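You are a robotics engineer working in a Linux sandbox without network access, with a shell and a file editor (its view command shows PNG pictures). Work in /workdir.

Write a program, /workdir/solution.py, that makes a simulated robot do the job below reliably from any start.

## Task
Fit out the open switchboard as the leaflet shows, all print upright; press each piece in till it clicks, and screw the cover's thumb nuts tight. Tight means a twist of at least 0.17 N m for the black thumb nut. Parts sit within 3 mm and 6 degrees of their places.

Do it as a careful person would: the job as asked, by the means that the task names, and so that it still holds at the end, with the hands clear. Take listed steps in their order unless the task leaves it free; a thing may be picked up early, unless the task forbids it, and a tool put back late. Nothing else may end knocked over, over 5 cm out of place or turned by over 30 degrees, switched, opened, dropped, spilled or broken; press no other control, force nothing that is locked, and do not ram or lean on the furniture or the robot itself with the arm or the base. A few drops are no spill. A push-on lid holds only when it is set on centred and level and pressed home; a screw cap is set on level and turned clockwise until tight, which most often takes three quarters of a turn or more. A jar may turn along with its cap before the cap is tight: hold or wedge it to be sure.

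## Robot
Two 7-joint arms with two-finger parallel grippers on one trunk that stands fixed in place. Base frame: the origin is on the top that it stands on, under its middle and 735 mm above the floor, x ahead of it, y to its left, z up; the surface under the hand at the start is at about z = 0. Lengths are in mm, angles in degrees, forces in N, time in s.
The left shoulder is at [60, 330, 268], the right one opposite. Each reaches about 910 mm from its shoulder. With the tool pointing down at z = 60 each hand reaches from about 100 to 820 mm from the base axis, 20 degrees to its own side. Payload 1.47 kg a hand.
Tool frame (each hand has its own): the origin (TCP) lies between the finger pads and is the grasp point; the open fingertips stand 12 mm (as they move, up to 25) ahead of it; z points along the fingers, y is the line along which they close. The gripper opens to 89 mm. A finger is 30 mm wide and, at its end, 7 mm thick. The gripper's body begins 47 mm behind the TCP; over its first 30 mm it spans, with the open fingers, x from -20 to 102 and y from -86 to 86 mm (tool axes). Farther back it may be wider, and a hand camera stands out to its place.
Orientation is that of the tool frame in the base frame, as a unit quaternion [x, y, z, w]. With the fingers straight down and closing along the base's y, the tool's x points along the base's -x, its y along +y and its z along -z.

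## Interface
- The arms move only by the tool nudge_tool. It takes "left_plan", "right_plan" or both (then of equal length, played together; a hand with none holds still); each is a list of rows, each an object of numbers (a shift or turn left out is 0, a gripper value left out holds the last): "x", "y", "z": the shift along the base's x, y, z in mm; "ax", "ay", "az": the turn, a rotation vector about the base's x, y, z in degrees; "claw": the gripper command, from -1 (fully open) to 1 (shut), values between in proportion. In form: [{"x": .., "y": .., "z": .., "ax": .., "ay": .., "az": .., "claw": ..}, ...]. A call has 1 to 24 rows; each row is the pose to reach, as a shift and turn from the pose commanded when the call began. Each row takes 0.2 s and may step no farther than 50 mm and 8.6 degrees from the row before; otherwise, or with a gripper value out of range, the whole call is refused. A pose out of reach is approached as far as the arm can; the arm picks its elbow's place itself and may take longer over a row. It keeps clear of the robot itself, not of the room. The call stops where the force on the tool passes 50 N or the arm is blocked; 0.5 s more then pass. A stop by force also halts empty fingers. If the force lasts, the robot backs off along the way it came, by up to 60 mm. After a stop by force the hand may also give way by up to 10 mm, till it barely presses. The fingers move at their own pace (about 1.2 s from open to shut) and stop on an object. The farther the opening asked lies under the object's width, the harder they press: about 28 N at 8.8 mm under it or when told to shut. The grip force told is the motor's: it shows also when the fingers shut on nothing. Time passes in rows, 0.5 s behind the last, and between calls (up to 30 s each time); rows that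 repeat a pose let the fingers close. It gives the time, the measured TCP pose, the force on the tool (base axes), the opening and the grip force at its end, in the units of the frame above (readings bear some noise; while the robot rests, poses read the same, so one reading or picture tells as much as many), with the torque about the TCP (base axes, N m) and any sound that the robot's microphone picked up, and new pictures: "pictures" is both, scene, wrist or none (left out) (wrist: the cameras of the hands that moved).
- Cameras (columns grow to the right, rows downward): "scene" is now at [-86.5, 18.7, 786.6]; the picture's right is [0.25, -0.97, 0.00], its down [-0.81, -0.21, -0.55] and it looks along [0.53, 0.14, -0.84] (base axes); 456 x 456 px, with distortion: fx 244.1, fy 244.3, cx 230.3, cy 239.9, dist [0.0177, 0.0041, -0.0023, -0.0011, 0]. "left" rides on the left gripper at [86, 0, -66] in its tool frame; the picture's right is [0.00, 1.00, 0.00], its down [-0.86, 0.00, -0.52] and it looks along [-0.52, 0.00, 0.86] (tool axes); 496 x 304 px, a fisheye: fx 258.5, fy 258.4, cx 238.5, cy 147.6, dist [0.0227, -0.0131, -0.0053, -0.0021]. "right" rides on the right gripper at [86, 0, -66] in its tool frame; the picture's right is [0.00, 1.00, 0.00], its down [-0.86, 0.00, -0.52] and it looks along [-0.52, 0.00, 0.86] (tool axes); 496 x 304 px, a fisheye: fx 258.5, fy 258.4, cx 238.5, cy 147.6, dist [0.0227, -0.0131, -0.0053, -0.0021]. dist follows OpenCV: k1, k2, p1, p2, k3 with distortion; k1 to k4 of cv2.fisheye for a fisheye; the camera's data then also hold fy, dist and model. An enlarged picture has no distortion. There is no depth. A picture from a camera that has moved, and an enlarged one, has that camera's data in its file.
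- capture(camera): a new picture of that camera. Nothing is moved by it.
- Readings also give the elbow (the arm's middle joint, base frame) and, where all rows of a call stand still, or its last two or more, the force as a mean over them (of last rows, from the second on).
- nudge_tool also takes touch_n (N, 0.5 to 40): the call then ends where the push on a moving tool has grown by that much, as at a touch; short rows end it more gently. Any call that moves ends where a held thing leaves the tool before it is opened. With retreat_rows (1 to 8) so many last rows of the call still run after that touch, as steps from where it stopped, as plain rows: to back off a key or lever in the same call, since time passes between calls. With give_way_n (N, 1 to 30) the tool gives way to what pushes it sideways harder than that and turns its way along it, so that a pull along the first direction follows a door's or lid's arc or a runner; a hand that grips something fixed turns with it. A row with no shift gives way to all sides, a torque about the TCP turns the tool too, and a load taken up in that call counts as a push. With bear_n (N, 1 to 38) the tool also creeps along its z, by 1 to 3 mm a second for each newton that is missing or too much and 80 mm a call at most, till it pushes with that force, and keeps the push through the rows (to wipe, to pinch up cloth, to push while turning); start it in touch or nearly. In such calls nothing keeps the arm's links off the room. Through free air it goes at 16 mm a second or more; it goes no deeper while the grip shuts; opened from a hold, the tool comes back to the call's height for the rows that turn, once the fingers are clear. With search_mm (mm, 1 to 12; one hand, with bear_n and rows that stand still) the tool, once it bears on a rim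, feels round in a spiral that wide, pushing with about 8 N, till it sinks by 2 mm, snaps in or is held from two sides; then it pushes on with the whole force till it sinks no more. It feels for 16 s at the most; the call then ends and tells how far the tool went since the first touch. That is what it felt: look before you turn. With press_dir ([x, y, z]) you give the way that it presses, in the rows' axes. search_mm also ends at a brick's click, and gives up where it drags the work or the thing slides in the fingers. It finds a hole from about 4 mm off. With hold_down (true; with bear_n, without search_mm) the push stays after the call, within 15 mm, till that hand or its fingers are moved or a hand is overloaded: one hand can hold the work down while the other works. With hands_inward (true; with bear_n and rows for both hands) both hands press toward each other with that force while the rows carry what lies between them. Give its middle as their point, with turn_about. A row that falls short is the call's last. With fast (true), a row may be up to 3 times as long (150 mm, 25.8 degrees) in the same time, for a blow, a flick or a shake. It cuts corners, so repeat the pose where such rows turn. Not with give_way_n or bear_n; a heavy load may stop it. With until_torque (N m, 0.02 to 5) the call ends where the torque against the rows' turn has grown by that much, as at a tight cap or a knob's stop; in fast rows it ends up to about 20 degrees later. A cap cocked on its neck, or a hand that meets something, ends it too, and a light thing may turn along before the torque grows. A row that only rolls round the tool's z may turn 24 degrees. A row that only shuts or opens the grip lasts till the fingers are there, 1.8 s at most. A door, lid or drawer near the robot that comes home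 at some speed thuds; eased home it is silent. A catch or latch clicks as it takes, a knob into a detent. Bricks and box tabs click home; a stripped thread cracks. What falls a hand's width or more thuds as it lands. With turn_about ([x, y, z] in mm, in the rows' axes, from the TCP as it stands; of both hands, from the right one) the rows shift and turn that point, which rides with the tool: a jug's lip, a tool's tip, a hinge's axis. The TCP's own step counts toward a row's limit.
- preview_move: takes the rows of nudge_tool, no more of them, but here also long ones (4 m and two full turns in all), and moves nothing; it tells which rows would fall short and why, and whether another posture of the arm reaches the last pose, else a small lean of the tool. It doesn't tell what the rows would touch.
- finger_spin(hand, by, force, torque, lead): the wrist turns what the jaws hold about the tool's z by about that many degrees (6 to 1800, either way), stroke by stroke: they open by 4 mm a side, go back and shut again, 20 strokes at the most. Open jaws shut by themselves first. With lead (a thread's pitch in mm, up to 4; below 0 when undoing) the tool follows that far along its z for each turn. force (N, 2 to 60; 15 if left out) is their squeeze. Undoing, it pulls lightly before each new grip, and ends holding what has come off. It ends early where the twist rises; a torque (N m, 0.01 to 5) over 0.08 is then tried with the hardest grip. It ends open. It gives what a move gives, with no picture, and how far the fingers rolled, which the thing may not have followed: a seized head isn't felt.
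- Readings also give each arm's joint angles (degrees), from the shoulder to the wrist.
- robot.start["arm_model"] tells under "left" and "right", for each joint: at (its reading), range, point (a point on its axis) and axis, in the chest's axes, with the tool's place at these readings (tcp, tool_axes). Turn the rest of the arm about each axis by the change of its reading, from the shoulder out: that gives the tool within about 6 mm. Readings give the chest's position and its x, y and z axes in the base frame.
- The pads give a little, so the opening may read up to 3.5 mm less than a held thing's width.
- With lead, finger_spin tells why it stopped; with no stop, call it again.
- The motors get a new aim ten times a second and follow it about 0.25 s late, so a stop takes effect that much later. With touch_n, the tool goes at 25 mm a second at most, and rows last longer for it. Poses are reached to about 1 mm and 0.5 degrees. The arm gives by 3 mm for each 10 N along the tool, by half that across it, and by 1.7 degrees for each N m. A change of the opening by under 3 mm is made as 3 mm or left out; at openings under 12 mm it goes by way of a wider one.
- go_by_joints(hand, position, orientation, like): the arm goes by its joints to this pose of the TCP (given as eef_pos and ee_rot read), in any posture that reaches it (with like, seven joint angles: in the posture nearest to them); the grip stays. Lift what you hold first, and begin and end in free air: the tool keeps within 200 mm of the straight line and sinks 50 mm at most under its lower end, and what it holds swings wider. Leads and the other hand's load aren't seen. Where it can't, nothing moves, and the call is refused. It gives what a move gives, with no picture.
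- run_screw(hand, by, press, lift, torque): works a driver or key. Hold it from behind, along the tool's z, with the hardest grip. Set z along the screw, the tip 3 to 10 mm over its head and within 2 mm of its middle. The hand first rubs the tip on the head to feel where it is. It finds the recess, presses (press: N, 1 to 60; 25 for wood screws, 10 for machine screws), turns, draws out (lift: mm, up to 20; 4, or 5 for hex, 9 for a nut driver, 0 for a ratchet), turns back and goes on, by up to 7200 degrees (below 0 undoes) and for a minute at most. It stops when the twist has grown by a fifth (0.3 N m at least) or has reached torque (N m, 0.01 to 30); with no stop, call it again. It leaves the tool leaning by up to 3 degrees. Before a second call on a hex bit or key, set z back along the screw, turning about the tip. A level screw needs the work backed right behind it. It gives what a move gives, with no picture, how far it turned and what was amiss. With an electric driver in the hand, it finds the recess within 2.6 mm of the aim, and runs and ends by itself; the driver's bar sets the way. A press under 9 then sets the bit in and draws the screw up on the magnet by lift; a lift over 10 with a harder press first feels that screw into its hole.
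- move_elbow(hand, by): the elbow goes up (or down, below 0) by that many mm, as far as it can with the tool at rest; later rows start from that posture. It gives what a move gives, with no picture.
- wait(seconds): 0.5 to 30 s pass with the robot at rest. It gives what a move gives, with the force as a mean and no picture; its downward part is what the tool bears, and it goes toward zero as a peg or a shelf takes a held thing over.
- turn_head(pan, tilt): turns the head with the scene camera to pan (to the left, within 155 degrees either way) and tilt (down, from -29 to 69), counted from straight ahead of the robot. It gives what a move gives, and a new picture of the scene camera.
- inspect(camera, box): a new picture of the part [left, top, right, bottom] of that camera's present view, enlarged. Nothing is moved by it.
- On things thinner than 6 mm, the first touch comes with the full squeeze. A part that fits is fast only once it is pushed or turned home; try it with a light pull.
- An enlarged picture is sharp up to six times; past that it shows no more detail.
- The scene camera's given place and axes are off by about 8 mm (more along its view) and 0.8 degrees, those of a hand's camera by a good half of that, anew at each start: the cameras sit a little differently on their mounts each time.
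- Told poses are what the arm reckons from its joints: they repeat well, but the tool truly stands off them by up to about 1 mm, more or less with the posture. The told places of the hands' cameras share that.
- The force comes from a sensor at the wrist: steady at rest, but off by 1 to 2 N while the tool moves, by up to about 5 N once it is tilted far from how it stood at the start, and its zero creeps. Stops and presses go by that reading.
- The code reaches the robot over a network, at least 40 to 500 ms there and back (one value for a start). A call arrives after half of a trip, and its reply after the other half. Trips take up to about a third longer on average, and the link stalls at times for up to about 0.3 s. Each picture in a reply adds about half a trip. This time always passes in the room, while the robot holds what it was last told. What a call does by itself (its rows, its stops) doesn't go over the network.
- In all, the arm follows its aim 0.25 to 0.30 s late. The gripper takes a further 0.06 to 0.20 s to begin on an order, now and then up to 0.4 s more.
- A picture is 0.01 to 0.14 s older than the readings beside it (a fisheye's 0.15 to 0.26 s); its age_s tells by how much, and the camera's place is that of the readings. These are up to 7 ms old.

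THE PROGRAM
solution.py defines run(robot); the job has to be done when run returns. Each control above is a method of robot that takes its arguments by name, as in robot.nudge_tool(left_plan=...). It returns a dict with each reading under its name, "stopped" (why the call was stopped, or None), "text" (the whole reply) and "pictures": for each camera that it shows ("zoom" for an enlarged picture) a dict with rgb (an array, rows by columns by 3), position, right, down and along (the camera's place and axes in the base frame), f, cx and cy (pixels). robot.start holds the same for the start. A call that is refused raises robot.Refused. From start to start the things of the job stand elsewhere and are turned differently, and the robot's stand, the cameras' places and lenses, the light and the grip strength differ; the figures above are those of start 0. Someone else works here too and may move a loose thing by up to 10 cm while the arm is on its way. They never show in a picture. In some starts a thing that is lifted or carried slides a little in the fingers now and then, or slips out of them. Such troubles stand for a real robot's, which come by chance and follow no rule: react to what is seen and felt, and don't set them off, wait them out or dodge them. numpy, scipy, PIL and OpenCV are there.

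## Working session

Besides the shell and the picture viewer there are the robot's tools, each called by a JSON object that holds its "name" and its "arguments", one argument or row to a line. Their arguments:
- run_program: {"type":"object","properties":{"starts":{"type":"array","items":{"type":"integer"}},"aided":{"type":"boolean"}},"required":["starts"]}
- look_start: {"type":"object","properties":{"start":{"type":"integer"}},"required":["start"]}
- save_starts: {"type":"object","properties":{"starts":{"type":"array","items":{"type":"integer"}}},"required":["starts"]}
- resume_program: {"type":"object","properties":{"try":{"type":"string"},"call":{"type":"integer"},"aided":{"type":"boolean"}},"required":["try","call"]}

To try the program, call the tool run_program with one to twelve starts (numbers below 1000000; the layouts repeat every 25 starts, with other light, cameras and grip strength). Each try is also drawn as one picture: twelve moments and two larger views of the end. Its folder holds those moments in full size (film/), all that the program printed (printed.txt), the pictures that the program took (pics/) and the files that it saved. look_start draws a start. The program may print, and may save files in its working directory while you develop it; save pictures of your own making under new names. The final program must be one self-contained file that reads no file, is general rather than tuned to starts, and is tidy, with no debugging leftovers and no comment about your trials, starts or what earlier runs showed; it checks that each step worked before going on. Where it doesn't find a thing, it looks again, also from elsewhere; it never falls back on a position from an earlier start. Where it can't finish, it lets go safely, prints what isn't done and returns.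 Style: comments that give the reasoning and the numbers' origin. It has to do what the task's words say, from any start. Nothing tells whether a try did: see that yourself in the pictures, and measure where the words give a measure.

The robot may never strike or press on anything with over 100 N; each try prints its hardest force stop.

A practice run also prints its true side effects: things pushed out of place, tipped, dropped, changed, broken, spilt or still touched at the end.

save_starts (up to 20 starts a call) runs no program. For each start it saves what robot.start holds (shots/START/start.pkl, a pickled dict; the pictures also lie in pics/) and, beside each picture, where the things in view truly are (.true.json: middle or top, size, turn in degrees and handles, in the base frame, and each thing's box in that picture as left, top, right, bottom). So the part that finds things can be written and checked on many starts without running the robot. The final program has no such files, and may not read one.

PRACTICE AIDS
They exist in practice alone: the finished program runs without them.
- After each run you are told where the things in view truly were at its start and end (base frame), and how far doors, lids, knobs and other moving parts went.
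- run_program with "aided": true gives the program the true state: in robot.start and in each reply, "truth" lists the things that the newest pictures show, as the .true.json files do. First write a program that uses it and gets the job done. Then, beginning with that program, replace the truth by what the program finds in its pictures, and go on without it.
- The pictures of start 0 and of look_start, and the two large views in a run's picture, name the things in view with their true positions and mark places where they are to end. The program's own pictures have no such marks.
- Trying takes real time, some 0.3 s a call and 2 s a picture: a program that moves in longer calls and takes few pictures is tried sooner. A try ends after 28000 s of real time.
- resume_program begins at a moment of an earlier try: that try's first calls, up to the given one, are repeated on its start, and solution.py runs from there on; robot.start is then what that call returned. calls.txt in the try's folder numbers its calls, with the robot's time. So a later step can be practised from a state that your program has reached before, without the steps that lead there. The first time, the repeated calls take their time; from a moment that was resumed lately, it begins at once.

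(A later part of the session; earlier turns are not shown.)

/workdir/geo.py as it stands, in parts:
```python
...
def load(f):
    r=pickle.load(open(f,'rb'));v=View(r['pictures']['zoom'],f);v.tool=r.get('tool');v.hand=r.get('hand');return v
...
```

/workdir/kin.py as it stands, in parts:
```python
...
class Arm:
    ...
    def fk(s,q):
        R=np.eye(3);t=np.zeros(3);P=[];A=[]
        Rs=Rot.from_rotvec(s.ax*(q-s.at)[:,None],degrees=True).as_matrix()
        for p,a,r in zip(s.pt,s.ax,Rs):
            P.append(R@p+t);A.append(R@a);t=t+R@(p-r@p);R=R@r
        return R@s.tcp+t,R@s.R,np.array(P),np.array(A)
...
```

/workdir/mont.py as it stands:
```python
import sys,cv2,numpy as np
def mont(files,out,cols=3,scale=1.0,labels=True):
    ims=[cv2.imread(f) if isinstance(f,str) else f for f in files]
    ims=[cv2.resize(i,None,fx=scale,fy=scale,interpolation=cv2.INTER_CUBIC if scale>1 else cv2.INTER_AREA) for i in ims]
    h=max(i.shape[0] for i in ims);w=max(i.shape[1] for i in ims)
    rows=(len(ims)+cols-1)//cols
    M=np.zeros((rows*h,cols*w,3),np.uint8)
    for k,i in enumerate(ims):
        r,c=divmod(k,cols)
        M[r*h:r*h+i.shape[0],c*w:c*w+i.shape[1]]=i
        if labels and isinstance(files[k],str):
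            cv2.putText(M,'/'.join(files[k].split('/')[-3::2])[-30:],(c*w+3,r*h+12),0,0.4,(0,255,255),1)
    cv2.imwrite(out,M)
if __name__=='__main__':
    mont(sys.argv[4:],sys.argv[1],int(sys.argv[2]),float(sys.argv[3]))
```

{"name": "run_program", "arguments": {
  "starts": [0,1,2,3,4,5,6,7,8,9,10,11]
}}

```text
start 0: the program ran to its end; ended at 22 s after 20 calls; force stops 0; side effects: none; picture: runs/012_start0/film.png
truly, at the start (base frame, mm): grey front cover middle [738.0, 578.0, 11.0], turned 135.0 degrees; cable entry plate middle [647.0, 258.0, 17.0], turned 45.0 degrees; red main switch middle [291.0, 101.0, 18.0], turned -5.0 degrees; black leakage switch middle [301.0, -111.0, 18.0], turned 158.0 degrees; surge protector base middle [202.0, 191.0, 18.0], turned 71.0 degrees; orange surge cartridge middle [348.0, -18.0, 7.0], turned 65.0 degrees; orange surge cartridge middle [655.0, 147.0, 7.0], turned -105.0 degrees; green circuit breaker middle [456.0, 20.0, 38.0], turned 61.0 degrees; green circuit breaker middle [293.0, 225.0, 38.0], turned 40.0 degrees; blue circuit breaker middle [492.0, 52.0, 38.0], turned 47.0 degrees; yellow circuit breaker middle [398.0, 117.0, 38.0], turned 42.0 degrees; blue circuit breaker middle [380.0, 241.0, 38.0], turned 50.0 degrees; yellow circuit breaker middle [312.0, 314.0, 38.0], turned 32.0 degrees; blue neutral bar middle [497.0, 135.0, 5.0], turned 52.0 degrees; green earth bar middle [542.0, 215.0, 5.0], turned -171.0 degrees; black thumb nut middle [820.0, 369.0, 9.0], turned 63.0 degrees
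truly, at the end (base frame, mm): grey front cover middle [738.0, 578.0, 11.0], turned 135.0 degrees; cable entry plate middle [647.0, 258.0, 17.0], turned 45.0 degrees; red main switch middle [291.0, 101.0, 18.0], turned -5.0 degrees; black leakage switch middle [301.0, -111.0, 18.0], turned 158.0 degrees; surge protector base middle [202.0, 191.0, 18.0], turned 71.0 degrees; orange surge cartridge middle [348.0, -18.0, 7.0], turned 65.0 degrees; orange surge cartridge middle [655.0, 147.0, 7.0], turned -105.0 degrees; green circuit breaker middle [456.0, 20.0, 38.0], turned 61.0 degrees; green circuit breaker middle [293.0, 225.0, 38.0], turned 40.0 degrees; blue circuit breaker middle [492.0, 52.0, 38.0], turned 47.0 degrees; yellow circuit breaker middle [398.0, 117.0, 38.0], turned 42.0 degrees; blue circuit breaker middle [380.0, 241.0, 38.0], turned 50.0 degrees; yellow circuit breaker middle [312.0, 314.0, 38.0], turned 32.0 degrees; blue neutral bar middle [497.0, 135.0, 5.0], turned 52.0 degrees; green earth bar middle [542.0, 215.0, 5.0], turned -171.0 degrees; black thumb nut middle [820.0, 369.0, 9.0], turned 63.0 degrees
13:35:30 37

start 1: the program ran to its end; ended at 25 s after 20 calls; force stops 0; side effects: none; picture: runs/012_start1/film.png
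truly, at the start (base frame, mm): grey front cover middle [758.0, 568.0, 11.0], turned 135.0 degrees; cable entry plate middle [694.0, 367.0, 17.0], turned -64.0 degrees; red main switch middle [377.0, -45.0, 18.0], turned -33.0 degrees; black leakage switch middle [334.0, 71.0, 18.0], turned 60.0 degrees; surge protector base middle [170.0, 117.0, 18.0], turned -117.0 degrees; orange surge cartridge middle [277.0, -10.0, 7.0], turned 85.0 degrees; orange surge cartridge middle [191.0, 284.0, 7.0], turned 67.0 degrees; green circuit breaker middle [450.0, 11.0, 38.0], turned 48.0 degrees; green circuit breaker middle [261.0, 229.0, 38.0], turned 37.0 degrees; blue circuit breaker middle [497.0, 166.0, 38.0], turned 48.0 degrees; yellow circuit breaker middle [375.0, 141.0, 38.0], turned 43.0 degrees; blue circuit breaker middle [437.0, 154.0, 38.0], turned 56.0 degrees; yellow circuit breaker middle [328.0, 241.0, 38.0], turned 26.0 degrees; blue neutral bar middle [699.0, 233.0, 5.0], turned 34.0 degrees; green earth bar middle [570.0, 173.0, 5.0], turned -75.0 degrees; black thumb nut middle [731.0, 401.0, 9.0], turned -169.0 degrees
truly, at the end (base frame, mm): grey front cover middle [758.0, 568.0, 11.0], turned 135.0 degrees; cable entry plate middle [694.0, 367.0, 17.0], turned -64.0 degrees; red main switch middle [377.0, -45.0, 18.0], turned -33.0 degrees; black leakage switch middle [334.0, 71.0, 18.0], turned 60.0 degrees; surge protector base middle [170.0, 117.0, 18.0], turned -117.0 degrees; orange surge cartridge middle [277.0, -10.0, 7.0], turned 85.0 degrees; orange surge cartridge middle [191.0, 284.0, 7.0], turned 67.0 degrees; green circuit breaker middle [450.0, 11.0, 38.0], turned 48.0 degrees; green circuit breaker middle [261.0, 229.0, 38.0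], turned 37.0 degrees; blue circuit breaker middle [497.0, 166.0, 38.0], turned 48.0 degrees; yellow circuit breaker middle [375.0, 141.0, 38.0], turned 43.0 degrees; blue circuit breaker middle [437.0, 154.0, 38.0], turned 56.0 degrees; yellow circuit breaker middle [328.0, 241.0, 38.0], turned 26.0 degrees; blue neutral bar middle [699.0, 233.0, 5.0], turned 34.0 degrees; green earth bar middle [570.0, 173.0, 5.0], turned -75.0 degrees; black thumb nut middle [731.0, 401.0, 9.0], turned -169.0 degrees
13:34:59 45

start 2: the program ran to its end; ended at 24 s after 20 calls; force stops 0; side effects: none; picture: runs/012_start2/film.png
truly, at the start (base frame, mm): grey front cover middle [770.0, 569.0, 11.0], turned 127.0 degrees; cable entry plate middle [730.0, 241.0, 17.0], turned -141.0 degrees; red main switch middle [305.0, 120.0, 38.0], turned 51.0 degrees; black leakage switch middle [338.0, -38.0, 18.0], turned -37.0 degrees; surge protector base middle [134.0, 181.0, 18.0], turned 120.0 degrees; orange surge cartridge middle [195.0, 123.0, 7.0], turned -132.0 degrees; orange surge cartridge middle [545.0, 150.0, 7.0], turned -49.0 degrees; green circuit breaker middle [458.0, 45.0, 38.0], turned 49.0 degrees; green circuit breaker middle [256.0, 223.0, 38.0], turned 54.0 degrees; blue circuit breaker middle [479.0, 80.0, 38.0], turned 44.0 degrees; yellow circuit breaker middle [340.0, 170.0, 38.0], turned 49.0 degrees; blue circuit breaker middle [416.0, 166.0, 38.0], turned 42.0 degrees; yellow circuit breaker middle [260.0, 302.0, 38.0], turned 59.0 degrees; blue neutral bar middle [625.0, 242.0, 5.0], turned -141.0 degrees; green earth bar middle [417.0, -73.0, 5.0], turned -127.0 degrees; black thumb nut middle [545.0, 224.0, 9.0],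 turned -44.0 degrees
truly, at the end (base frame, mm): grey front cover middle [770.0, 569.0, 11.0], turned 127.0 degrees; cable entry plate middle [730.0, 241.0, 17.0], turned -141.0 degrees; red main switch middle [305.0, 120.0, 38.0], turned 51.0 degrees; black leakage switch middle [338.0, -38.0, 18.0], turned -37.0 degrees; surge protector base middle [134.0, 181.0, 18.0], turned 120.0 degrees; orange surge cartridge middle [195.0, 123.0, 7.0], turned -132.0 degrees; orange surge cartridge middle [545.0, 150.0, 7.0], turned -49.0 degrees; green circuit breaker middle [458.0, 45.0, 38.0], turned 49.0 degrees; green circuit breaker middle [256.0, 223.0, 38.0], turned 54.0 degrees; blue circuit breaker middle [479.0, 80.0, 38.0], turned 44.0 degrees; yellow circuit breaker middle [340.0, 170.0, 38.0], turned 49.0 degrees; blue circuit breaker middle [416.0, 166.0, 38.0], turned 42.0 degrees; yellow circuit breaker middle [260.0, 302.0, 38.0], turned 59.0 degrees; blue neutral bar middle [625.0, 242.0, 5.0], turned -141.0 degrees; green earth bar middle [417.0, -73.0, 5.0], turned -127.0 degrees; black thumb nut middle [545.0, 224.0, 9.0], turned -44.0 degrees
13:35:24 38

start 3: the program ran to its end; ended at 24 s after 20 calls; force stops 0; side effects: db leaflet is still touched; picture: runs/012_start3/film.png
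truly, at the start (base frame, mm): grey front cover middle [743.0, 614.0, 11.0], turned 138.0 degrees; cable entry plate middle [726.0, 403.0, 17.0], turned 175.0 degrees; red main switch middle [563.0, 148.0, 18.0], turned -17.0 degrees; black leakage switch middle [320.0, 58.0, 18.0], turned -123.0 degrees; surge protector base middle [151.0, 121.0, 18.0], turned -131.0 degrees; orange surge cartridge middle [317.0, -109.0, 7.0], turned -118.0 degrees; orange surge cartridge middle [403.0, -12.0, 7.0], turned 97.0 degrees; green circuit breaker middle [429.0, 19.0, 38.0], turned 45.0 degrees; green circuit breaker middle [267.0, 225.0, 38.0], turned 46.0 degrees; blue circuit breaker middle [463.0, 60.0, 38.0], turned 35.0 degrees; yellow circuit breaker middle [513.0, 77.0, 38.0], turned 36.0 degrees; blue circuit breaker middle [428.0, 193.0, 38.0], turned 61.0 degrees; yellow circuit breaker middle [392.0, 147.0, 38.0], turned 24.0 degrees; blue neutral bar middle [635.0, 293.0, 5.0], turned 4.0 degrees; green earth bar middle [546.0, 243.0, 5.0], turned 34.0 degrees; black thumb nut middle [723.0, 233.0, 9.0], turned -101.0 degrees
truly, at the end (base frame, mm): grey front cover middle [743.0, 614.0, 11.0], turned 138.0 degrees; cable entry plate middle [726.0, 403.0, 17.0], turned 175.0 degrees; red main switch middle [563.0, 148.0, 18.0], turned -17.0 degrees; black leakage switch middle [320.0, 58.0, 18.0], turned -123.0 degrees; surge protector base middle [151.0, 121.0, 18.0], turned -131.0 degrees; orange surge cartridge middle [317.0, -109.0, 7.0], turned -118.0 degrees; orange surge cartridge middle [403.0, -12.0, 7.0], turned 97.0 degrees; green circuit breaker middle [429.0, 19.0, 38.0], turned 45.0 degrees; green circuit breaker middle [267.0, 225.0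, 38.0], turned 46.0 degrees; blue circuit breaker middle [463.0, 60.0, 38.0], turned 35.0 degrees; yellow circuit breaker middle [513.0, 77.0, 38.0], turned 36.0 degrees; blue circuit breaker middle [428.0, 193.0, 38.0], turned 61.0 degrees; yellow circuit breaker middle [392.0, 147.0, 38.0], turned 24.0 degrees; blue neutral bar middle [635.0, 293.0, 5.0], turned 4.0 degrees; green earth bar middle [546.0, 243.0, 5.0], turned 34.0 degrees; black thumb nut middle [723.0, 233.0, 9.0], turned -101.0 degrees
short left stopped in row 4 (left hand): the arm was blocked (upper arm on something outside); the commanded pose is now the measured one [327.6, 223.9, 363.9] [309. 251. 367.]
short left stopped in row 2 (left hand): the arm was blocked (upper arm on something outside); the commanded pose is now the measured one [331.7, 235.0, 361.1] [401. 466. 336.]
13:34:55 42

start 4: the program ran to its end; ended at 22 s after 20 calls; force stops 0; side effects: none; picture: runs/012_start4/film.png
truly, at the start (base frame, mm): grey front cover middle [738.0, 613.0, 11.0], turned 132.0 degrees; cable entry plate middle [739.0, 375.0, 17.0], turned -149.0 degrees; red main switch middle [292.0, 113.0, 38.0], turned 58.0 degrees; black leakage switch middle [330.0, 13.0, 18.0], turned -44.0 degrees; surge protector base middle [202.0, 331.0, 18.0], turned 165.0 degrees; orange surge cartridge middle [410.0, -50.0, 7.0], turned 58.0 degrees; orange surge cartridge middle [510.0, 172.0, 7.0], turned 67.0 degrees; green circuit breaker middle [419.0, 32.0, 38.0], turned 48.0 degrees; green circuit breaker middle [315.0, 197.0, 38.0], turned 53.0 degrees; blue circuit breaker middle [496.0, 77.0, 38.0], turned 82.0 degrees; yellow circuit breaker middle [380.0, 125.0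, 38.0], turned 45.0 degrees; blue circuit breaker middle [431.0, 147.0, 38.0], turned 59.0 degrees; yellow circuit breaker middle [323.0, 374.0, 38.0], turned 59.0 degrees; blue neutral bar middle [615.0, 152.0, 5.0], turned -136.0 degrees; green earth bar middle [671.0, 253.0, 5.0], turned 59.0 degrees; black thumb nut middle [514.0, 585.0, 9.0], turned 176.0 degrees
truly, at the end (base frame, mm): grey front cover middle [738.0, 613.0, 11.0], turned 132.0 degrees; cable entry plate middle [739.0, 375.0, 17.0], turned -149.0 degrees; red main switch middle [292.0, 113.0, 38.0], turned 58.0 degrees; black leakage switch middle [330.0, 13.0, 18.0], turned -44.0 degrees; surge protector base middle [202.0, 331.0, 18.0], turned 165.0 degrees; orange surge cartridge middle [410.0, -50.0, 7.0], turned 58.0 degrees; orange surge cartridge middle [510.0, 172.0, 7.0], turned 67.0 degrees; green circuit breaker middle [419.0, 32.0, 38.0], turned 48.0 degrees; green circuit breaker middle [315.0, 197.0, 38.0], turned 53.0 degrees; blue circuit breaker middle [496.0, 77.0, 38.0], turned 82.0 degrees; yellow circuit breaker middle [380.0, 125.0, 38.0], turned 45.0 degrees; blue circuit breaker middle [431.0, 147.0, 38.0], turned 59.0 degrees; yellow circuit breaker middle [323.0, 374.0, 38.0], turned 59.0 degrees; blue neutral bar middle [615.0, 152.0, 5.0], turned -136.0 degrees; green earth bar middle [671.0, 253.0, 5.0], turned 59.0 degrees; black thumb nut middle [514.0, 585.0, 9.0], turned 176.0 degrees
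13:34:29 40

start 5: the program ran to its end; ended at 20 s after 20 calls; force stops 0; side effects: db leaflet is still touched; picture: runs/012_start5/film.png
truly, at the start (base frame, mm): grey front cover middle [776.0, 582.0, 11.0], turned 139.0 degrees; cable entry plate middle [659.0, 188.0, 17.0], turned 36.0 degrees; red main switch middle [382.0, -47.0, 18.0], turned 112.0 degrees; black leakage switch middle [266.0, 84.0, 18.0], turned -156.0 degrees; surge protector base middle [515.0, 169.0, 18.0], turned 143.0 degrees; orange surge cartridge middle [371.0, 50.0, 7.0], turned 58.0 degrees; orange surge cartridge middle [665.0, 278.0, 7.0], turned -128.0 degrees; green circuit breaker middle [478.0, 42.0, 38.0], turned 44.0 degrees; green circuit breaker middle [281.0, 218.0, 38.0], turned 29.0 degrees; blue circuit breaker middle [513.0, 70.0, 38.0], turned 50.0 degrees; yellow circuit breaker middle [345.0, 142.0, 38.0], turned 38.0 degrees; blue circuit breaker middle [417.0, 142.0, 38.0], turned 49.0 degrees; yellow circuit breaker middle [309.0, 260.0, 38.0], turned 53.0 degrees; blue neutral bar middle [566.0, 106.0, 5.0], turned -92.0 degrees; green earth bar middle [644.0, 342.0, 5.0], turned -131.0 degrees; black thumb nut middle [749.0, 264.0, 9.0], turned -55.0 degrees
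truly, at the end (base frame, mm): grey front cover middle [776.0, 582.0, 11.0], turned 139.0 degrees; cable entry plate middle [659.0, 188.0, 17.0], turned 36.0 degrees; red main switch middle [382.0, -47.0, 18.0], turned 112.0 degrees; black leakage switch middle [266.0, 84.0, 18.0], turned -156.0 degrees; surge protector base middle [515.0, 169.0, 18.0], turned 143.0 degrees; orange surge cartridge middle [371.0, 50.0, 7.0], turned 58.0 degrees; orange surge cartridge middle [665.0, 278.0, 7.0], turned -128.0 degrees; green circuit breaker middle [478.0, 42.0, 38.0], turned 44.0 degrees; green circuit breaker middle [281.0, 218.0, 38.0], turned 29.0 degrees; blue circuit breaker middle [513.0, 70.0, 38.0], turned 50.0 degrees; yellow circuit breaker middle [345.0, 142.0, 38.0], turned 38.0 degrees; blue circuit breaker middle [417.0, 142.0, 38.0], turned 49.0 degrees; yellow circuit breaker middle [309.0, 260.0, 38.0], turned 53.0 degrees; blue neutral bar middle [566.0, 106.0, 5.0], turned -92.0 degrees; green earth bar middle [644.0, 342.0, 5.0], turned -131.0 degrees; black thumb nut middle [749.0, 264.0, 9.0], turned -55.0 degrees
short left stopped in row 5 (left hand): the arm was blocked (upper arm on something outside); the commanded pose is now the measured one [489.0, 402.7, 355.0] [471. 405. 356.]
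short right stopped in row 5 (left hand): the arm was blocked (upper arm on something outside); the commanded pose is now the measured one [278.8, 53.8, 341.9] [268.  67. 343.]
short left stopped in row 4 (left hand): the arm was blocked (upper arm on something outside); the commanded pose is now the measured one [340.7, 204.9, 364.0] [309. 251. 367.]
short left stopped in row 2 (left hand): the arm was blocked (upper arm on something outside); the commanded pose is now the measured one [342.5, 212.2, 362.2] [401. 466. 336.]
13:34:30 40

start 6: the program ran to its end; ended at 22 s after 20 calls; force stops 0; side effects: none; picture: runs/012_start6/film.png
truly, at the start (base frame, mm): grey front cover middle [758.0, 610.0, 11.0], turned 134.0 degrees; cable entry plate middle [666.0, 266.0, 17.0], turned -113.0 degrees; red main switch middle [359.0, -80.0, 18.0], turned -12.0 degrees; black leakage switch middle [136.0, 163.0, 18.0], turned -45.0 degrees; surge protector base middle [266.0, 111.0, 18.0], turned 26.0 degrees; orange surge cartridge middle [633.0, 190.0, 7.0], turned -138.0 degrees; orange surge cartridge middle [296.0, -1.0, 7.0], turned 22.0 degrees; green circuit breaker middle [429.0, 15.0, 38.0], turned 44.0 degrees; green circuit breaker middle [264.0, 251.0, 38.0], turned 39.0 degrees; blue circuit breaker middle [495.0, 60.0, 38.0], turned 56.0 degrees; yellow circuit breaker middle [403.0, 106.0, 38.0], turned 30.0 degrees; blue circuit breaker middle [413.0, 168.0, 38.0], turned 40.0 degrees; yellow circuit breaker middle [306.0, 335.0, 38.0], turned 28.0 degrees; blue neutral bar middle [570.0, 140.0, 11.0], turned 81.0 degrees; green earth bar middle [566.0, 222.0, 5.0], turned 67.0 degrees; black thumb nut middle [711.0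, 418.0, 9.0], turned -126.0 degrees
truly, at the end (base frame, mm): grey front cover middle [758.0, 610.0, 11.0], turned 134.0 degrees; cable entry plate middle [666.0, 266.0, 17.0], turned -113.0 degrees; red main switch middle [359.0, -80.0, 18.0], turned -12.0 degrees; black leakage switch middle [136.0, 163.0, 18.0], turned -45.0 degrees; surge protector base middle [266.0, 111.0, 18.0], turned 26.0 degrees; orange surge cartridge middle [633.0, 190.0, 7.0], turned -138.0 degrees; orange surge cartridge middle [296.0, -1.0, 7.0], turned 22.0 degrees; green circuit breaker middle [429.0, 15.0, 38.0], turned 44.0 degrees; green circuit breaker middle [264.0, 251.0, 38.0], turned 39.0 degrees; blue circuit breaker middle [495.0, 60.0, 38.0], turned 56.0 degrees; yellow circuit breaker middle [403.0, 106.0, 38.0], turned 30.0 degrees; blue circuit breaker middle [413.0, 168.0, 38.0], turned 40.0 degrees; yellow circuit breaker middle [306.0, 335.0, 38.0], turned 28.0 degrees; blue neutral bar middle [570.0, 140.0, 11.0], turned 81.0 degrees; green earth bar middle [566.0, 222.0, 5.0], turned 67.0 degrees; black thumb nut middle [711.0, 418.0, 9.0], turned -126.0 degrees
13:35:01 40

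start 7: the program ran to its end; ended at 23 s after 20 calls; force stops 0; side effects: none; picture: runs/012_start7/film.png
truly, at the start (base frame, mm): grey front cover middle [805.0, 541.0, 11.0], turned 135.0 degrees; cable entry plate middle [621.0, 425.0, 21.0], turned 79.0 degrees; red main switch middle [103.0, 179.0, 18.0], turned -12.0 degrees; black leakage switch middle [311.0, -89.0, 18.0], turned 23.0 degrees; surge protector base middle [217.0, 245.0, 18.0], turned 143.0 degrees; orange surge cartridge middle [299.0, 39.0, 7.0], turned -90.0 degrees; orange surge cartridge middle [558.0, 191.0, 7.0], turned 134.0 degrees; green circuit breaker middle [463.0, 28.0, 38.0], turned 54.0 degrees; green circuit breaker middle [289.0, 153.0, 38.0], turned 57.0 degrees; blue circuit breaker middle [499.0, 80.0, 38.0], turned 33.0 degrees; yellow circuit breaker middle [506.0, 158.0, 38.0], turned 22.0 degrees; blue circuit breaker middle [395.0, 155.0, 38.0], turned 16.0 degrees; yellow circuit breaker middle [324.0, 271.0, 38.0], turned 45.0 degrees; blue neutral bar middle [685.0, 224.0, 5.0], turned -147.0 degrees; green earth bar middle [595.0, 148.0, 5.0], turned 45.0 degrees; black thumb nut middle [679.0, 338.0, 9.0], turned 68.0 degrees
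truly, at the end (base frame, mm): grey front cover middle [805.0, 541.0, 11.0], turned 135.0 degrees; cable entry plate middle [621.0, 425.0, 21.0], turned 79.0 degrees; red main switch middle [103.0, 179.0, 18.0], turned -12.0 degrees; black leakage switch middle [311.0, -89.0, 18.0], turned 23.0 degrees; surge protector base middle [217.0, 245.0, 18.0], turned 143.0 degrees; orange surge cartridge middle [299.0, 39.0, 7.0], turned -90.0 degrees; orange surge cartridge middle [558.0, 191.0, 7.0], turned 134.0 degrees; green circuit breaker middle [463.0, 28.0, 38.0], turned 54.0 degrees; green circuit breaker middle [289.0, 153.0, 38.0], turned 57.0 degrees; blue circuit breaker middle [499.0, 80.0, 38.0], turned 33.0 degrees; yellow circuit breaker middle [506.0, 158.0, 38.0], turned 22.0 degrees; blue circuit breaker middle [395.0, 155.0, 38.0], turned 16.0 degrees; yellow circuit breaker middle [324.0, 271.0, 38.0], turned 45.0 degrees; blue neutral bar middle [685.0, 224.0, 5.0], turned -147.0 degrees; green earth bar middle [595.0, 148.0, 5.0], turned 45.0 degrees; black thumb nut middle [679.0, 338.0, 9.0], turned 68.0 degrees
13:35:01 42

start 8: the program ran to its end; ended at 20 s after 20 calls; force stops 0; side effects: none; picture: runs/012_start8/film.png
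truly, at the start (base frame, mm): grey front cover middle [784.0, 589.0, 11.0], turned 135.0 degrees; cable entry plate middle [701.0, 272.0, 17.0], turned 34.0 degrees; red main switch middle [377.0, 39.0, 38.0], turned 25.0 degrees; black leakage switch middle [244.0, 73.0, 18.0], turned 68.0 degrees; surge protector base middle [145.0, 199.0, 18.0], turned -64.0 degrees; orange surge cartridge middle [302.0, -57.0, 7.0], turned -67.0 degrees; orange surge cartridge middle [393.0, -70.0, 7.0], turned -110.0 degrees; green circuit breaker middle [459.0, 40.0, 38.0], turned 44.0 degrees; green circuit breaker middle [258.0, 245.0, 38.0], turned 43.0 degrees; blue circuit breaker middle [478.0, 81.0, 38.0], turned 37.0 degrees; yellow circuit breaker middle [383.0, 244.0, 39.0], turned 52.0 degrees; blue circuit breaker middle [384.0, 141.0, 38.0], turned 44.0 degrees; yellow circuit breaker middle [299.0, 297.0, 38.0], turned 48.0 degrees; blue neutral bar middle [552.0, 176.0, 5.0], turned 128.0 degrees; green earth bar middle [638.0, 179.0, 5.0], turned -128.0 degrees; black thumb nut middle [423.0, 174.0, 9.0], turned -47.0 degrees
truly, at the end (base frame, mm): grey front cover middle [784.0, 589.0, 11.0], turned 135.0 degrees; cable entry plate middle [701.0, 272.0, 17.0], turned 34.0 degrees; red main switch middle [377.0, 39.0, 38.0], turned 25.0 degrees; black leakage switch middle [244.0, 73.0, 18.0], turned 68.0 degrees; surge protector base middle [145.0, 199.0, 18.0], turned -64.0 degrees; orange surge cartridge middle [302.0, -57.0, 7.0], turned -67.0 degrees; orange surge cartridge middle [393.0, -70.0, 7.0], turned -110.0 degrees; green circuit breaker middle [459.0, 40.0, 38.0], turned 44.0 degrees; green circuit breaker middle [258.0, 245.0, 38.0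], turned 43.0 degrees; blue circuit breaker middle [478.0, 81.0, 38.0], turned 37.0 degrees; yellow circuit breaker middle [383.0, 244.0, 39.0], turned 52.0 degrees; blue circuit breaker middle [384.0, 141.0, 38.0], turned 44.0 degrees; yellow circuit breaker middle [299.0, 297.0, 38.0], turned 48.0 degrees; blue neutral bar middle [552.0, 176.0, 5.0], turned 128.0 degrees; green earth bar middle [638.0, 179.0, 5.0], turned -128.0 degrees; black thumb nut middle [423.0, 174.0, 9.0], turned -47.0 degrees
13:34:30 41

start 9: the program ran to its end; ended at 19 s after 20 calls; force stops 0; side effects: db leaflet is still touched; picture: runs/012_start9/film.png
truly, at the start (base frame, mm): grey front cover middle [750.0, 587.0, 11.0], turned 133.0 degrees; cable entry plate middle [827.0, 361.0, 17.0], turned -133.0 degrees; red main switch middle [349.0, 49.0, 38.0], turned 50.0 degrees; black leakage switch middle [307.0, -84.0, 18.0], turned -176.0 degrees; surge protector base middle [271.0, 132.0, 18.0], turned 146.0 degrees; orange surge cartridge middle [514.0, 152.0, 7.0], turned -33.0 degrees; orange surge cartridge middle [221.0, 227.0, 7.0], turned 23.0 degrees; green circuit breaker middle [450.0, 53.0, 38.0], turned 43.0 degrees; green circuit breaker middle [311.0, 206.0, 38.0], turned 42.0 degrees; blue circuit breaker middle [476.0, 84.0, 38.0], turned 47.0 degrees; yellow circuit breaker middle [381.0, 138.0, 38.0], turned 49.0 degrees; blue circuit breaker middle [420.0, 183.0, 38.0], turned 52.0 degrees; yellow circuit breaker middle [330.0, 295.0, 38.0], turned 37.0 degrees; blue neutral bar middle [559.0, 107.0, 5.0], turned 63.0 degrees; green earth bar middle [622.0, 267.0, 5.0], turned 38.0 degrees; black thumb nut middle [662.0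, 322.0, 9.0], turned 74.0 degrees
truly, at the end (base frame, mm): grey front cover middle [750.0, 587.0, 11.0], turned 133.0 degrees; cable entry plate middle [827.0, 361.0, 17.0], turned -133.0 degrees; red main switch middle [349.0, 49.0, 38.0], turned 50.0 degrees; black leakage switch middle [307.0, -84.0, 18.0], turned -176.0 degrees; surge protector base middle [271.0, 132.0, 18.0], turned 146.0 degrees; orange surge cartridge middle [514.0, 152.0, 7.0], turned -33.0 degrees; orange surge cartridge middle [221.0, 227.0, 7.0], turned 23.0 degrees; green circuit breaker middle [450.0, 53.0, 38.0], turned 43.0 degrees; green circuit breaker middle [311.0, 206.0, 38.0], turned 42.0 degrees; blue circuit breaker middle [476.0, 84.0, 38.0], turned 47.0 degrees; yellow circuit breaker middle [381.0, 138.0, 38.0], turned 49.0 degrees; blue circuit breaker middle [420.0, 183.0, 38.0], turned 52.0 degrees; yellow circuit breaker middle [330.0, 295.0, 38.0], turned 37.0 degrees; blue neutral bar middle [559.0, 107.0, 5.0], turned 63.0 degrees; green earth bar middle [622.0, 267.0, 5.0], turned 38.0 degrees; black thumb nut middle [662.0, 322.0, 9.0], turned 74.0 degrees
short left stopped in row 5 (left hand): the arm was blocked (upper arm on something outside); the commanded pose is now the measured one [498.8, 401.7, 355.3] [471. 405. 356.]
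short right stopped in row 5 (left hand): the arm was blocked (upper arm on something outside); the commanded pose is now the measured one [282.8, 50.0, 342.6] [268.  67. 343.]
13:35:30 36

start 10: the program ran to its end; ended at 29 s after 20 calls; force stops 0; side effects: none; picture: runs/012_start10/film.png
truly, at the start (base frame, mm): grey front cover middle [803.0, 566.0, 11.0], turned 135.0 degrees; cable entry plate middle [792.0, 289.0, 17.0], turned -137.0 degrees; red main switch middle [345.0, 77.0, 38.0], turned 45.0 degrees; black leakage switch middle [309.0, 7.0, 18.0], turned 93.0 degrees; surge protector base middle [181.0, 238.0, 18.0], turned -125.0 degrees; orange surge cartridge middle [344.0, -92.0, 7.0], turned -16.0 degrees; orange surge cartridge middle [571.0, 191.0, 7.0], turned -69.0 degrees; green circuit breaker middle [430.0, 23.0, 38.0], turned 36.0 degrees; green circuit breaker middle [284.0, 228.0, 38.0], turned 46.0 degrees; blue circuit breaker middle [493.0, 90.0, 38.0], turned 35.0 degrees; yellow circuit breaker middle [366.0, 157.0, 38.0], turned 41.0 degrees; blue circuit breaker middle [414.0, 177.0, 38.0], turned 44.0 degrees; yellow circuit breaker middle [301.0, 296.0, 38.0], turned 46.0 degrees; blue neutral bar middle [248.0, 135.0, 5.0], turned -132.0 degrees; green earth bar middle [655.0, 279.0, 5.0], turned 100.0 degrees; black thumb nut middle [509.0, 163.0, 9.0], turned 42.0 degrees
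truly, at the end (base frame, mm): grey front cover middle [803.0, 566.0, 11.0], turned 135.0 degrees; cable entry plate middle [792.0, 289.0, 17.0], turned -137.0 degrees; red main switch middle [345.0, 77.0, 38.0], turned 45.0 degrees; black leakage switch middle [309.0, 7.0, 18.0], turned 93.0 degrees; surge protector base middle [181.0, 238.0, 18.0], turned -125.0 degrees; orange surge cartridge middle [344.0, -92.0, 7.0], turned -16.0 degrees; orange surge cartridge middle [571.0, 191.0, 7.0], turned -69.0 degrees; green circuit breaker middle [430.0, 23.0, 38.0], turned 36.0 degrees; green circuit breaker middle [284.0, 228.0, 38.0], turned 46.0 degrees; blue circuit breaker middle [493.0, 90.0, 38.0], turned 35.0 degrees; yellow circuit breaker middle [366.0, 157.0, 38.0], turned 41.0 degrees; blue circuit breaker middle [414.0, 177.0, 38.0], turned 44.0 degrees; yellow circuit breaker middle [301.0, 296.0, 38.0], turned 46.0 degrees; blue neutral bar middle [248.0, 135.0, 5.0], turned -132.0 degrees; green earth bar middle [655.0, 279.0, 5.0], turned 100.0 degrees; black thumb nut middle [509.0, 163.0, 9.0], turned 42.0 degrees
13:35:33 39

start 11: the program ran to its end; ended at 21 s after 20 calls; force stops 0; side effects: none; picture: runs/012_start11/film.png
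truly, at the start (base frame, mm): grey front cover middle [726.0, 652.0, 11.0], turned 135.0 degrees; cable entry plate middle [650.0, 292.0, 17.0], turned -30.0 degrees; red main switch middle [323.0, 105.0, 18.0], turned -145.0 degrees; black leakage switch middle [270.0, 27.0, 18.0], turned -110.0 degrees; surge protector base middle [127.0, 136.0, 18.0], turned 3.0 degrees; orange surge cartridge middle [605.0, 238.0, 7.0], turned 42.0 degrees; orange surge cartridge middle [394.0, -24.0, 25.0], turned 75.0 degrees; green circuit breaker middle [440.0, 11.0, 38.0], turned 58.0 degrees; green circuit breaker middle [284.0, 201.0, 38.0], turned 62.0 degrees; blue circuit breaker middle [532.0, 97.0, 38.0], turned 48.0 degrees; yellow circuit breaker middle [391.0, 119.0, 38.0], turned 44.0 degrees; blue circuit breaker middle [422.0, 145.0, 38.0], turned 48.0 degrees; yellow circuit breaker middle [334.0, 241.0, 38.0], turned 51.0 degrees; blue neutral bar middle [492.0, 184.0, 5.0], turned -111.0 degrees; green earth bar middle [566.0, 156.0, 5.0], turned -116.0 degrees; black thumb nut middle [457.0, 68.0, 9.0], turned 8.0 degrees
truly, at the end (base frame, mm): grey front cover middle [726.0, 652.0, 11.0], turned 135.0 degrees; cable entry plate middle [650.0, 292.0, 17.0], turned -30.0 degrees; red main switch middle [323.0, 105.0, 18.0], turned -145.0 degrees; black leakage switch middle [270.0, 27.0, 18.0], turned -110.0 degrees; surge protector base middle [127.0, 136.0, 18.0], turned 3.0 degrees; orange surge cartridge middle [605.0, 238.0, 7.0], turned 42.0 degrees; orange surge cartridge middle [394.0, -24.0, 25.0], turned 75.0 degrees; green circuit breaker middle [440.0, 11.0, 38.0], turned 58.0 degrees; green circuit breaker middle [284.0, 201.0, 38.0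], turned 62.0 degrees; blue circuit breaker middle [532.0, 97.0, 38.0], turned 48.0 degrees; yellow circuit breaker middle [391.0, 119.0, 38.0], turned 44.0 degrees; blue circuit breaker middle [422.0, 145.0, 38.0], turned 48.0 degrees; yellow circuit breaker middle [334.0, 241.0, 38.0], turned 51.0 degrees; blue neutral bar middle [492.0, 184.0, 5.0], turned -111.0 degrees; green earth bar middle [566.0, 156.0, 5.0], turned -116.0 degrees; black thumb nut middle [457.0, 68.0, 9.0], turned 8.0 degrees
13:34:32 41
```

```bash
cd /workdir; for d in runs/01[2-9]* runs/02*; do echo $d $(cat $d/printed.txt); done
```

```text
runs/012_start0 13:35:30 37
runs/012_start1 13:34:59 45
runs/012_start10 13:35:33 39
runs/012_start11 13:34:32 41
runs/012_start2 13:35:24 38
runs/012_start3 short left stopped in row 4 (left hand): the arm was blocked (upper arm on something outside); the commanded pose is now the measured one [327.6, 223.9, 363.9] [309. 251. 367.] short left stopped in row 2 (left hand): the arm was blocked (upper arm on something outside); the commanded pose is now the measured one [331.7, 235.0, 361.1] [401. 466. 336.] 13:34:55 42
runs/012_start4 13:34:29 40
runs/012_start5 short left stopped in row 5 (left hand): the arm was blocked (upper arm on something outside); the commanded pose is now the measured one [489.0, 402.7, 355.0] [471. 405. 356.] short right stopped in row 5 (left hand): the arm was blocked (upper arm on something outside); the commanded pose is now the measured one [278.8, 53.8, 341.9] [268. 67. 343.] short left stopped in row 4 (left hand): the arm was blocked (upper arm on something outside); the commanded pose is now the measured one [340.7, 204.9, 364.0] [309. 251. 367.] short left stopped in row 2 (left hand): the arm was blocked (upper arm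 on something outside); the commanded pose is now the measured one [342.5, 212.2, 362.2] [401. 466. 336.] 13:34:30 40
runs/012_start6 13:35:01 40
runs/012_start7 13:35:01 42
runs/012_start8 13:34:30 41
runs/012_start9 short left stopped in row 5 (left hand): the arm was blocked (upper arm on something outside); the commanded pose is now the measured one [498.8, 401.7, 355.3] [471. 405. 356.] short right stopped in row 5 (left hand): the arm was blocked (upper arm on something outside); the commanded pose is now the measured one [282.8, 50.0, 342.6] [268. 67. 343.] 13:35:30 36
runs/02*cat: 'runs/02*/printed.txt': No such file or directory
```

```bash
cd /workdir
cat > t3.py <<'E'
from kin import *
np.set_printoptions(precision=0,suppress=True,linewidth=200)
for s in (0,3,5,9):
    st=pickle.load(open(f'shots/{s}/start.pkl','rb'));a=Arm(st,'left');print(s,a.at)
    for l in pickle.load(open(f'runs/012_start{s}/log.pkl','rb')):
        if l[0]=='left':
            P=a.fk(np.array(l[3]))[2];e=P[3];print('  ',np.array(l[3]),'elbow',e,'uv',np.array([e[0]+e[1],e[1]-e[0]])*.7071)
E
python3 t3.py; python3 mont.py v/a.png 3 1.2 runs/012_start3/film/*{05,08,11}* runs/012_start5/film/*{05,08,11}* ; ls runs/012_start3/film
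```

```text
0 [-58. -20.  27. 120.   9.  78. 145.]
   [-23.  43.  32.  43. -42.  99. 133.] elbow [286. 395. 451.] uv [481.  77.]
   [-39.  34.  51.  55. -29. 108.  70.] elbow [234. 417. 494.] uv [460. 130.]
   [-80.  26.  88.  98. -26.  59.   1.] elbow [134. 448. 531.] uv [411. 222.]
   [-118.   53.  125.  121.  -31.   75.  -29.] elbow [ -3. 542. 467.] uv [381. 386.]
   [-96.  33. 117. 112. -23.  67. -19.] elbow [ 91. 473. 528.] uv [399. 270.]
   [-100.   35.  142.  124.  -20.   69.    5.] elbow [ 67. 469. 532.] uv [379. 284.]
   [-114.   63.  153.  136.  -23.   90.    2.] elbow [-18. 559. 441.] uv [383. 408.]
   [-132.   86.  128.  138.  -44.   73.   -3.] elbow [-101.  575.  319.] uv [335. 478.]
3 [-51. -29.  24. 119.  11.  87. 149.]
   [-22.  43.  31.  43. -41.  98. 133.] elbow [286. 394. 450.] uv [481.  76.]
   [-38.  33.  49.  56. -28. 107.  69.] elbow [233. 414. 495.] uv [458. 128.]
   [-79.  24.  85.  98. -23.  58.  -1.] elbow [134. 439. 535.] uv [406. 216.]
   [-119.   52.  125.  121.  -29.   74.  -30.] elbow [ -5. 535. 474.] uv [374. 382.]
   [-98.  30. 118. 112. -20.  67. -20.] elbow [ 88. 462. 534.] uv [388. 265.]
   [-103.   35.  144.  125.  -18.   68.    3.] elbow [ 61. 466. 533.] uv [372. 287.]
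   [-114.   57.  152.  135.  -22.   84.    2.] elbow [ -7. 543. 465.] uv [379. 389.]
   [-115.   59.  151.  136.  -23.   84.    1.] elbow [-12. 547. 458.] uv [378. 395.]
5 [-51. -44.  24. 130.  16.  91. 147.]
   [-24.  45.  36.  41. -45. 100. 134.] elbow [289. 397. 446.] uv [485.  77.]
   [-42.  35.  58.  56. -33. 108.  71.] elbow [231. 426. 492.] uv [465. 138.]
   [-79.  33.  92.  96. -35.  63.   6.] elbow [141. 474. 516.] uv [435. 235.]
   [-112.   56.  123.  119.  -36.   75.  -21.] elbow [ 17. 556. 457.] uv [405. 381.]
   [-90.  39. 116. 111. -30.  70. -13.] elbow [106. 498. 509.] uv [427. 278.]
   [-93.  39. 139. 124. -25.  71.   9.] elbow [ 85. 485. 521.] uv [403. 283.]
   [-104.   58.  148.  133.  -27.   84.    8.] elbow [ 33. 554. 462.] uv [415. 369.]
   [-105.   59.  148.  134.  -28.   84.    8.] elbow [ 29. 557. 458.] uv [414. 374.]
9 [-73. -22.  46. 120.  16.  76. 147.]
   [-27.  47.  46.  41. -52. 102. 136.] elbow [290. 403. 443.] uv [490.  81.]
   [-44.  39.  67.  54. -40. 112.  74.] elbow [239. 435. 481.] uv [477. 139.]
   [-77.  46. 100.  95. -51.  71.  15.] elbow [156. 516. 479.] uv [475. 255.]
   [-103.   64.  123.  117.  -46.   81.  -12.] elbow [ 46. 583. 424.] uv [445. 380.]
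   [-82.  50. 117. 109. -42.  77.  -5.] elbow [135. 530. 476.] uv [470. 279.]
   [-82.  46. 134. 123. -34.  75.  16.] elbow [122. 508. 498.] uv [446. 273.]
   [-99.  71. 149. 134. -32.  97.  13.] elbow [ 45. 593. 406.] uv [451. 388.]
   [-120.  100.  132.  136.  -56.   86.    6.] elbow [-52. 605. 253.] uv [391. 465.]
00_0s.png
01_0s.png
02_7s.png
03_7s.png
04_7s.png
05_14s.png
06_14s.png
07_20s.png
08_20s.png
09_20s.png
10_24s.png
11_24s.png
```

```bash
cd /workdir; python3 mont.py v/a.png 3 1.3 runs/012_start3/film/{00,02,05}_* runs/012_start3/film/{07,11}_* runs/012_start5/film/11_*
```

```text
(no output)
```

View /workdir/v/a.png

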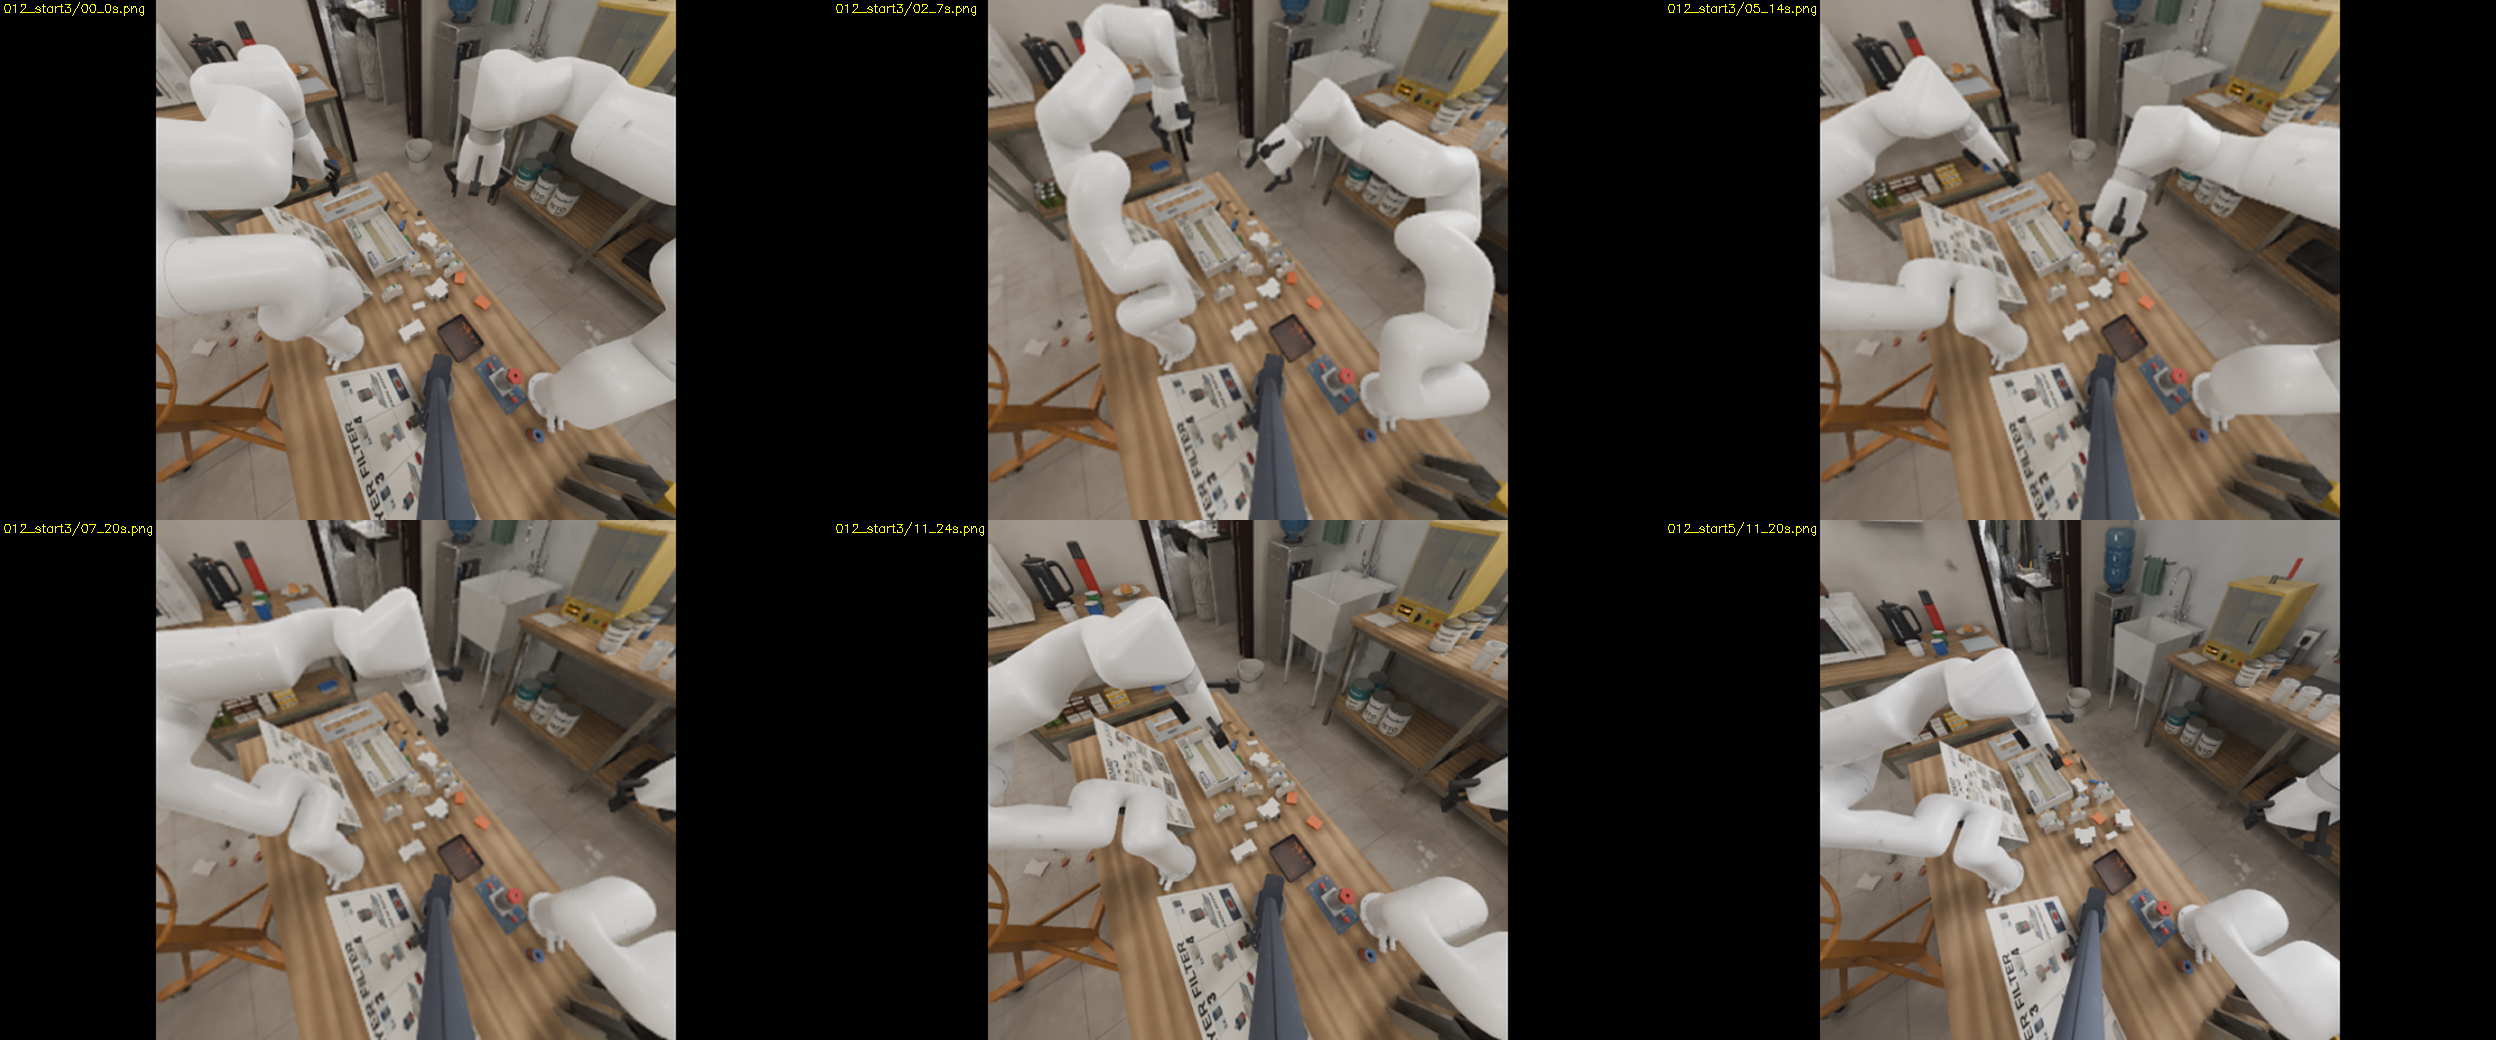

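```bash
cd /workdir; cat > t3.py <<'E'
import pickle,cv2,numpy as np,mont
from base import uv
ims=[]
for s in range(25):
    p=pickle.load(open(f'shots/{s}/start.pkl','rb'))['pictures']['scene']
    U,Vv=np.meshgrid(np.arange(-20,300,1.),np.arange(340,40,-1.));P=np.stack([(U-Vv)*.70711,(U+Vv)*.70711,U*0+262],-1)
    q=(P-p['position'])@np.array([p['right'],p['down'],p['along']]).T;x=q[...,:2]/q[...,2:];r2=(x**2).sum(-1,keepdims=True);k=p['dist'];x=x*(1+k[0]*r2+k[1]*r2**2)
    im=cv2.remap(p['rgb'][:,:,::-1].copy(),(x[...,0]*p['f']+p['cx']).astype('f'),(x[...,1]*p['f']+p['cy']).astype('f'),cv2.INTER_CUBIC)
    cv2.circle(im,(296,149),127,(0,0,255),1);cv2.putText(im,str(s),(5,20),0,.6,(0,255,255),2);ims.append(im)
mont.mont(ims,'v/a.png',7,.75)
E
python3 t3.py
```

```text
(no output)
```

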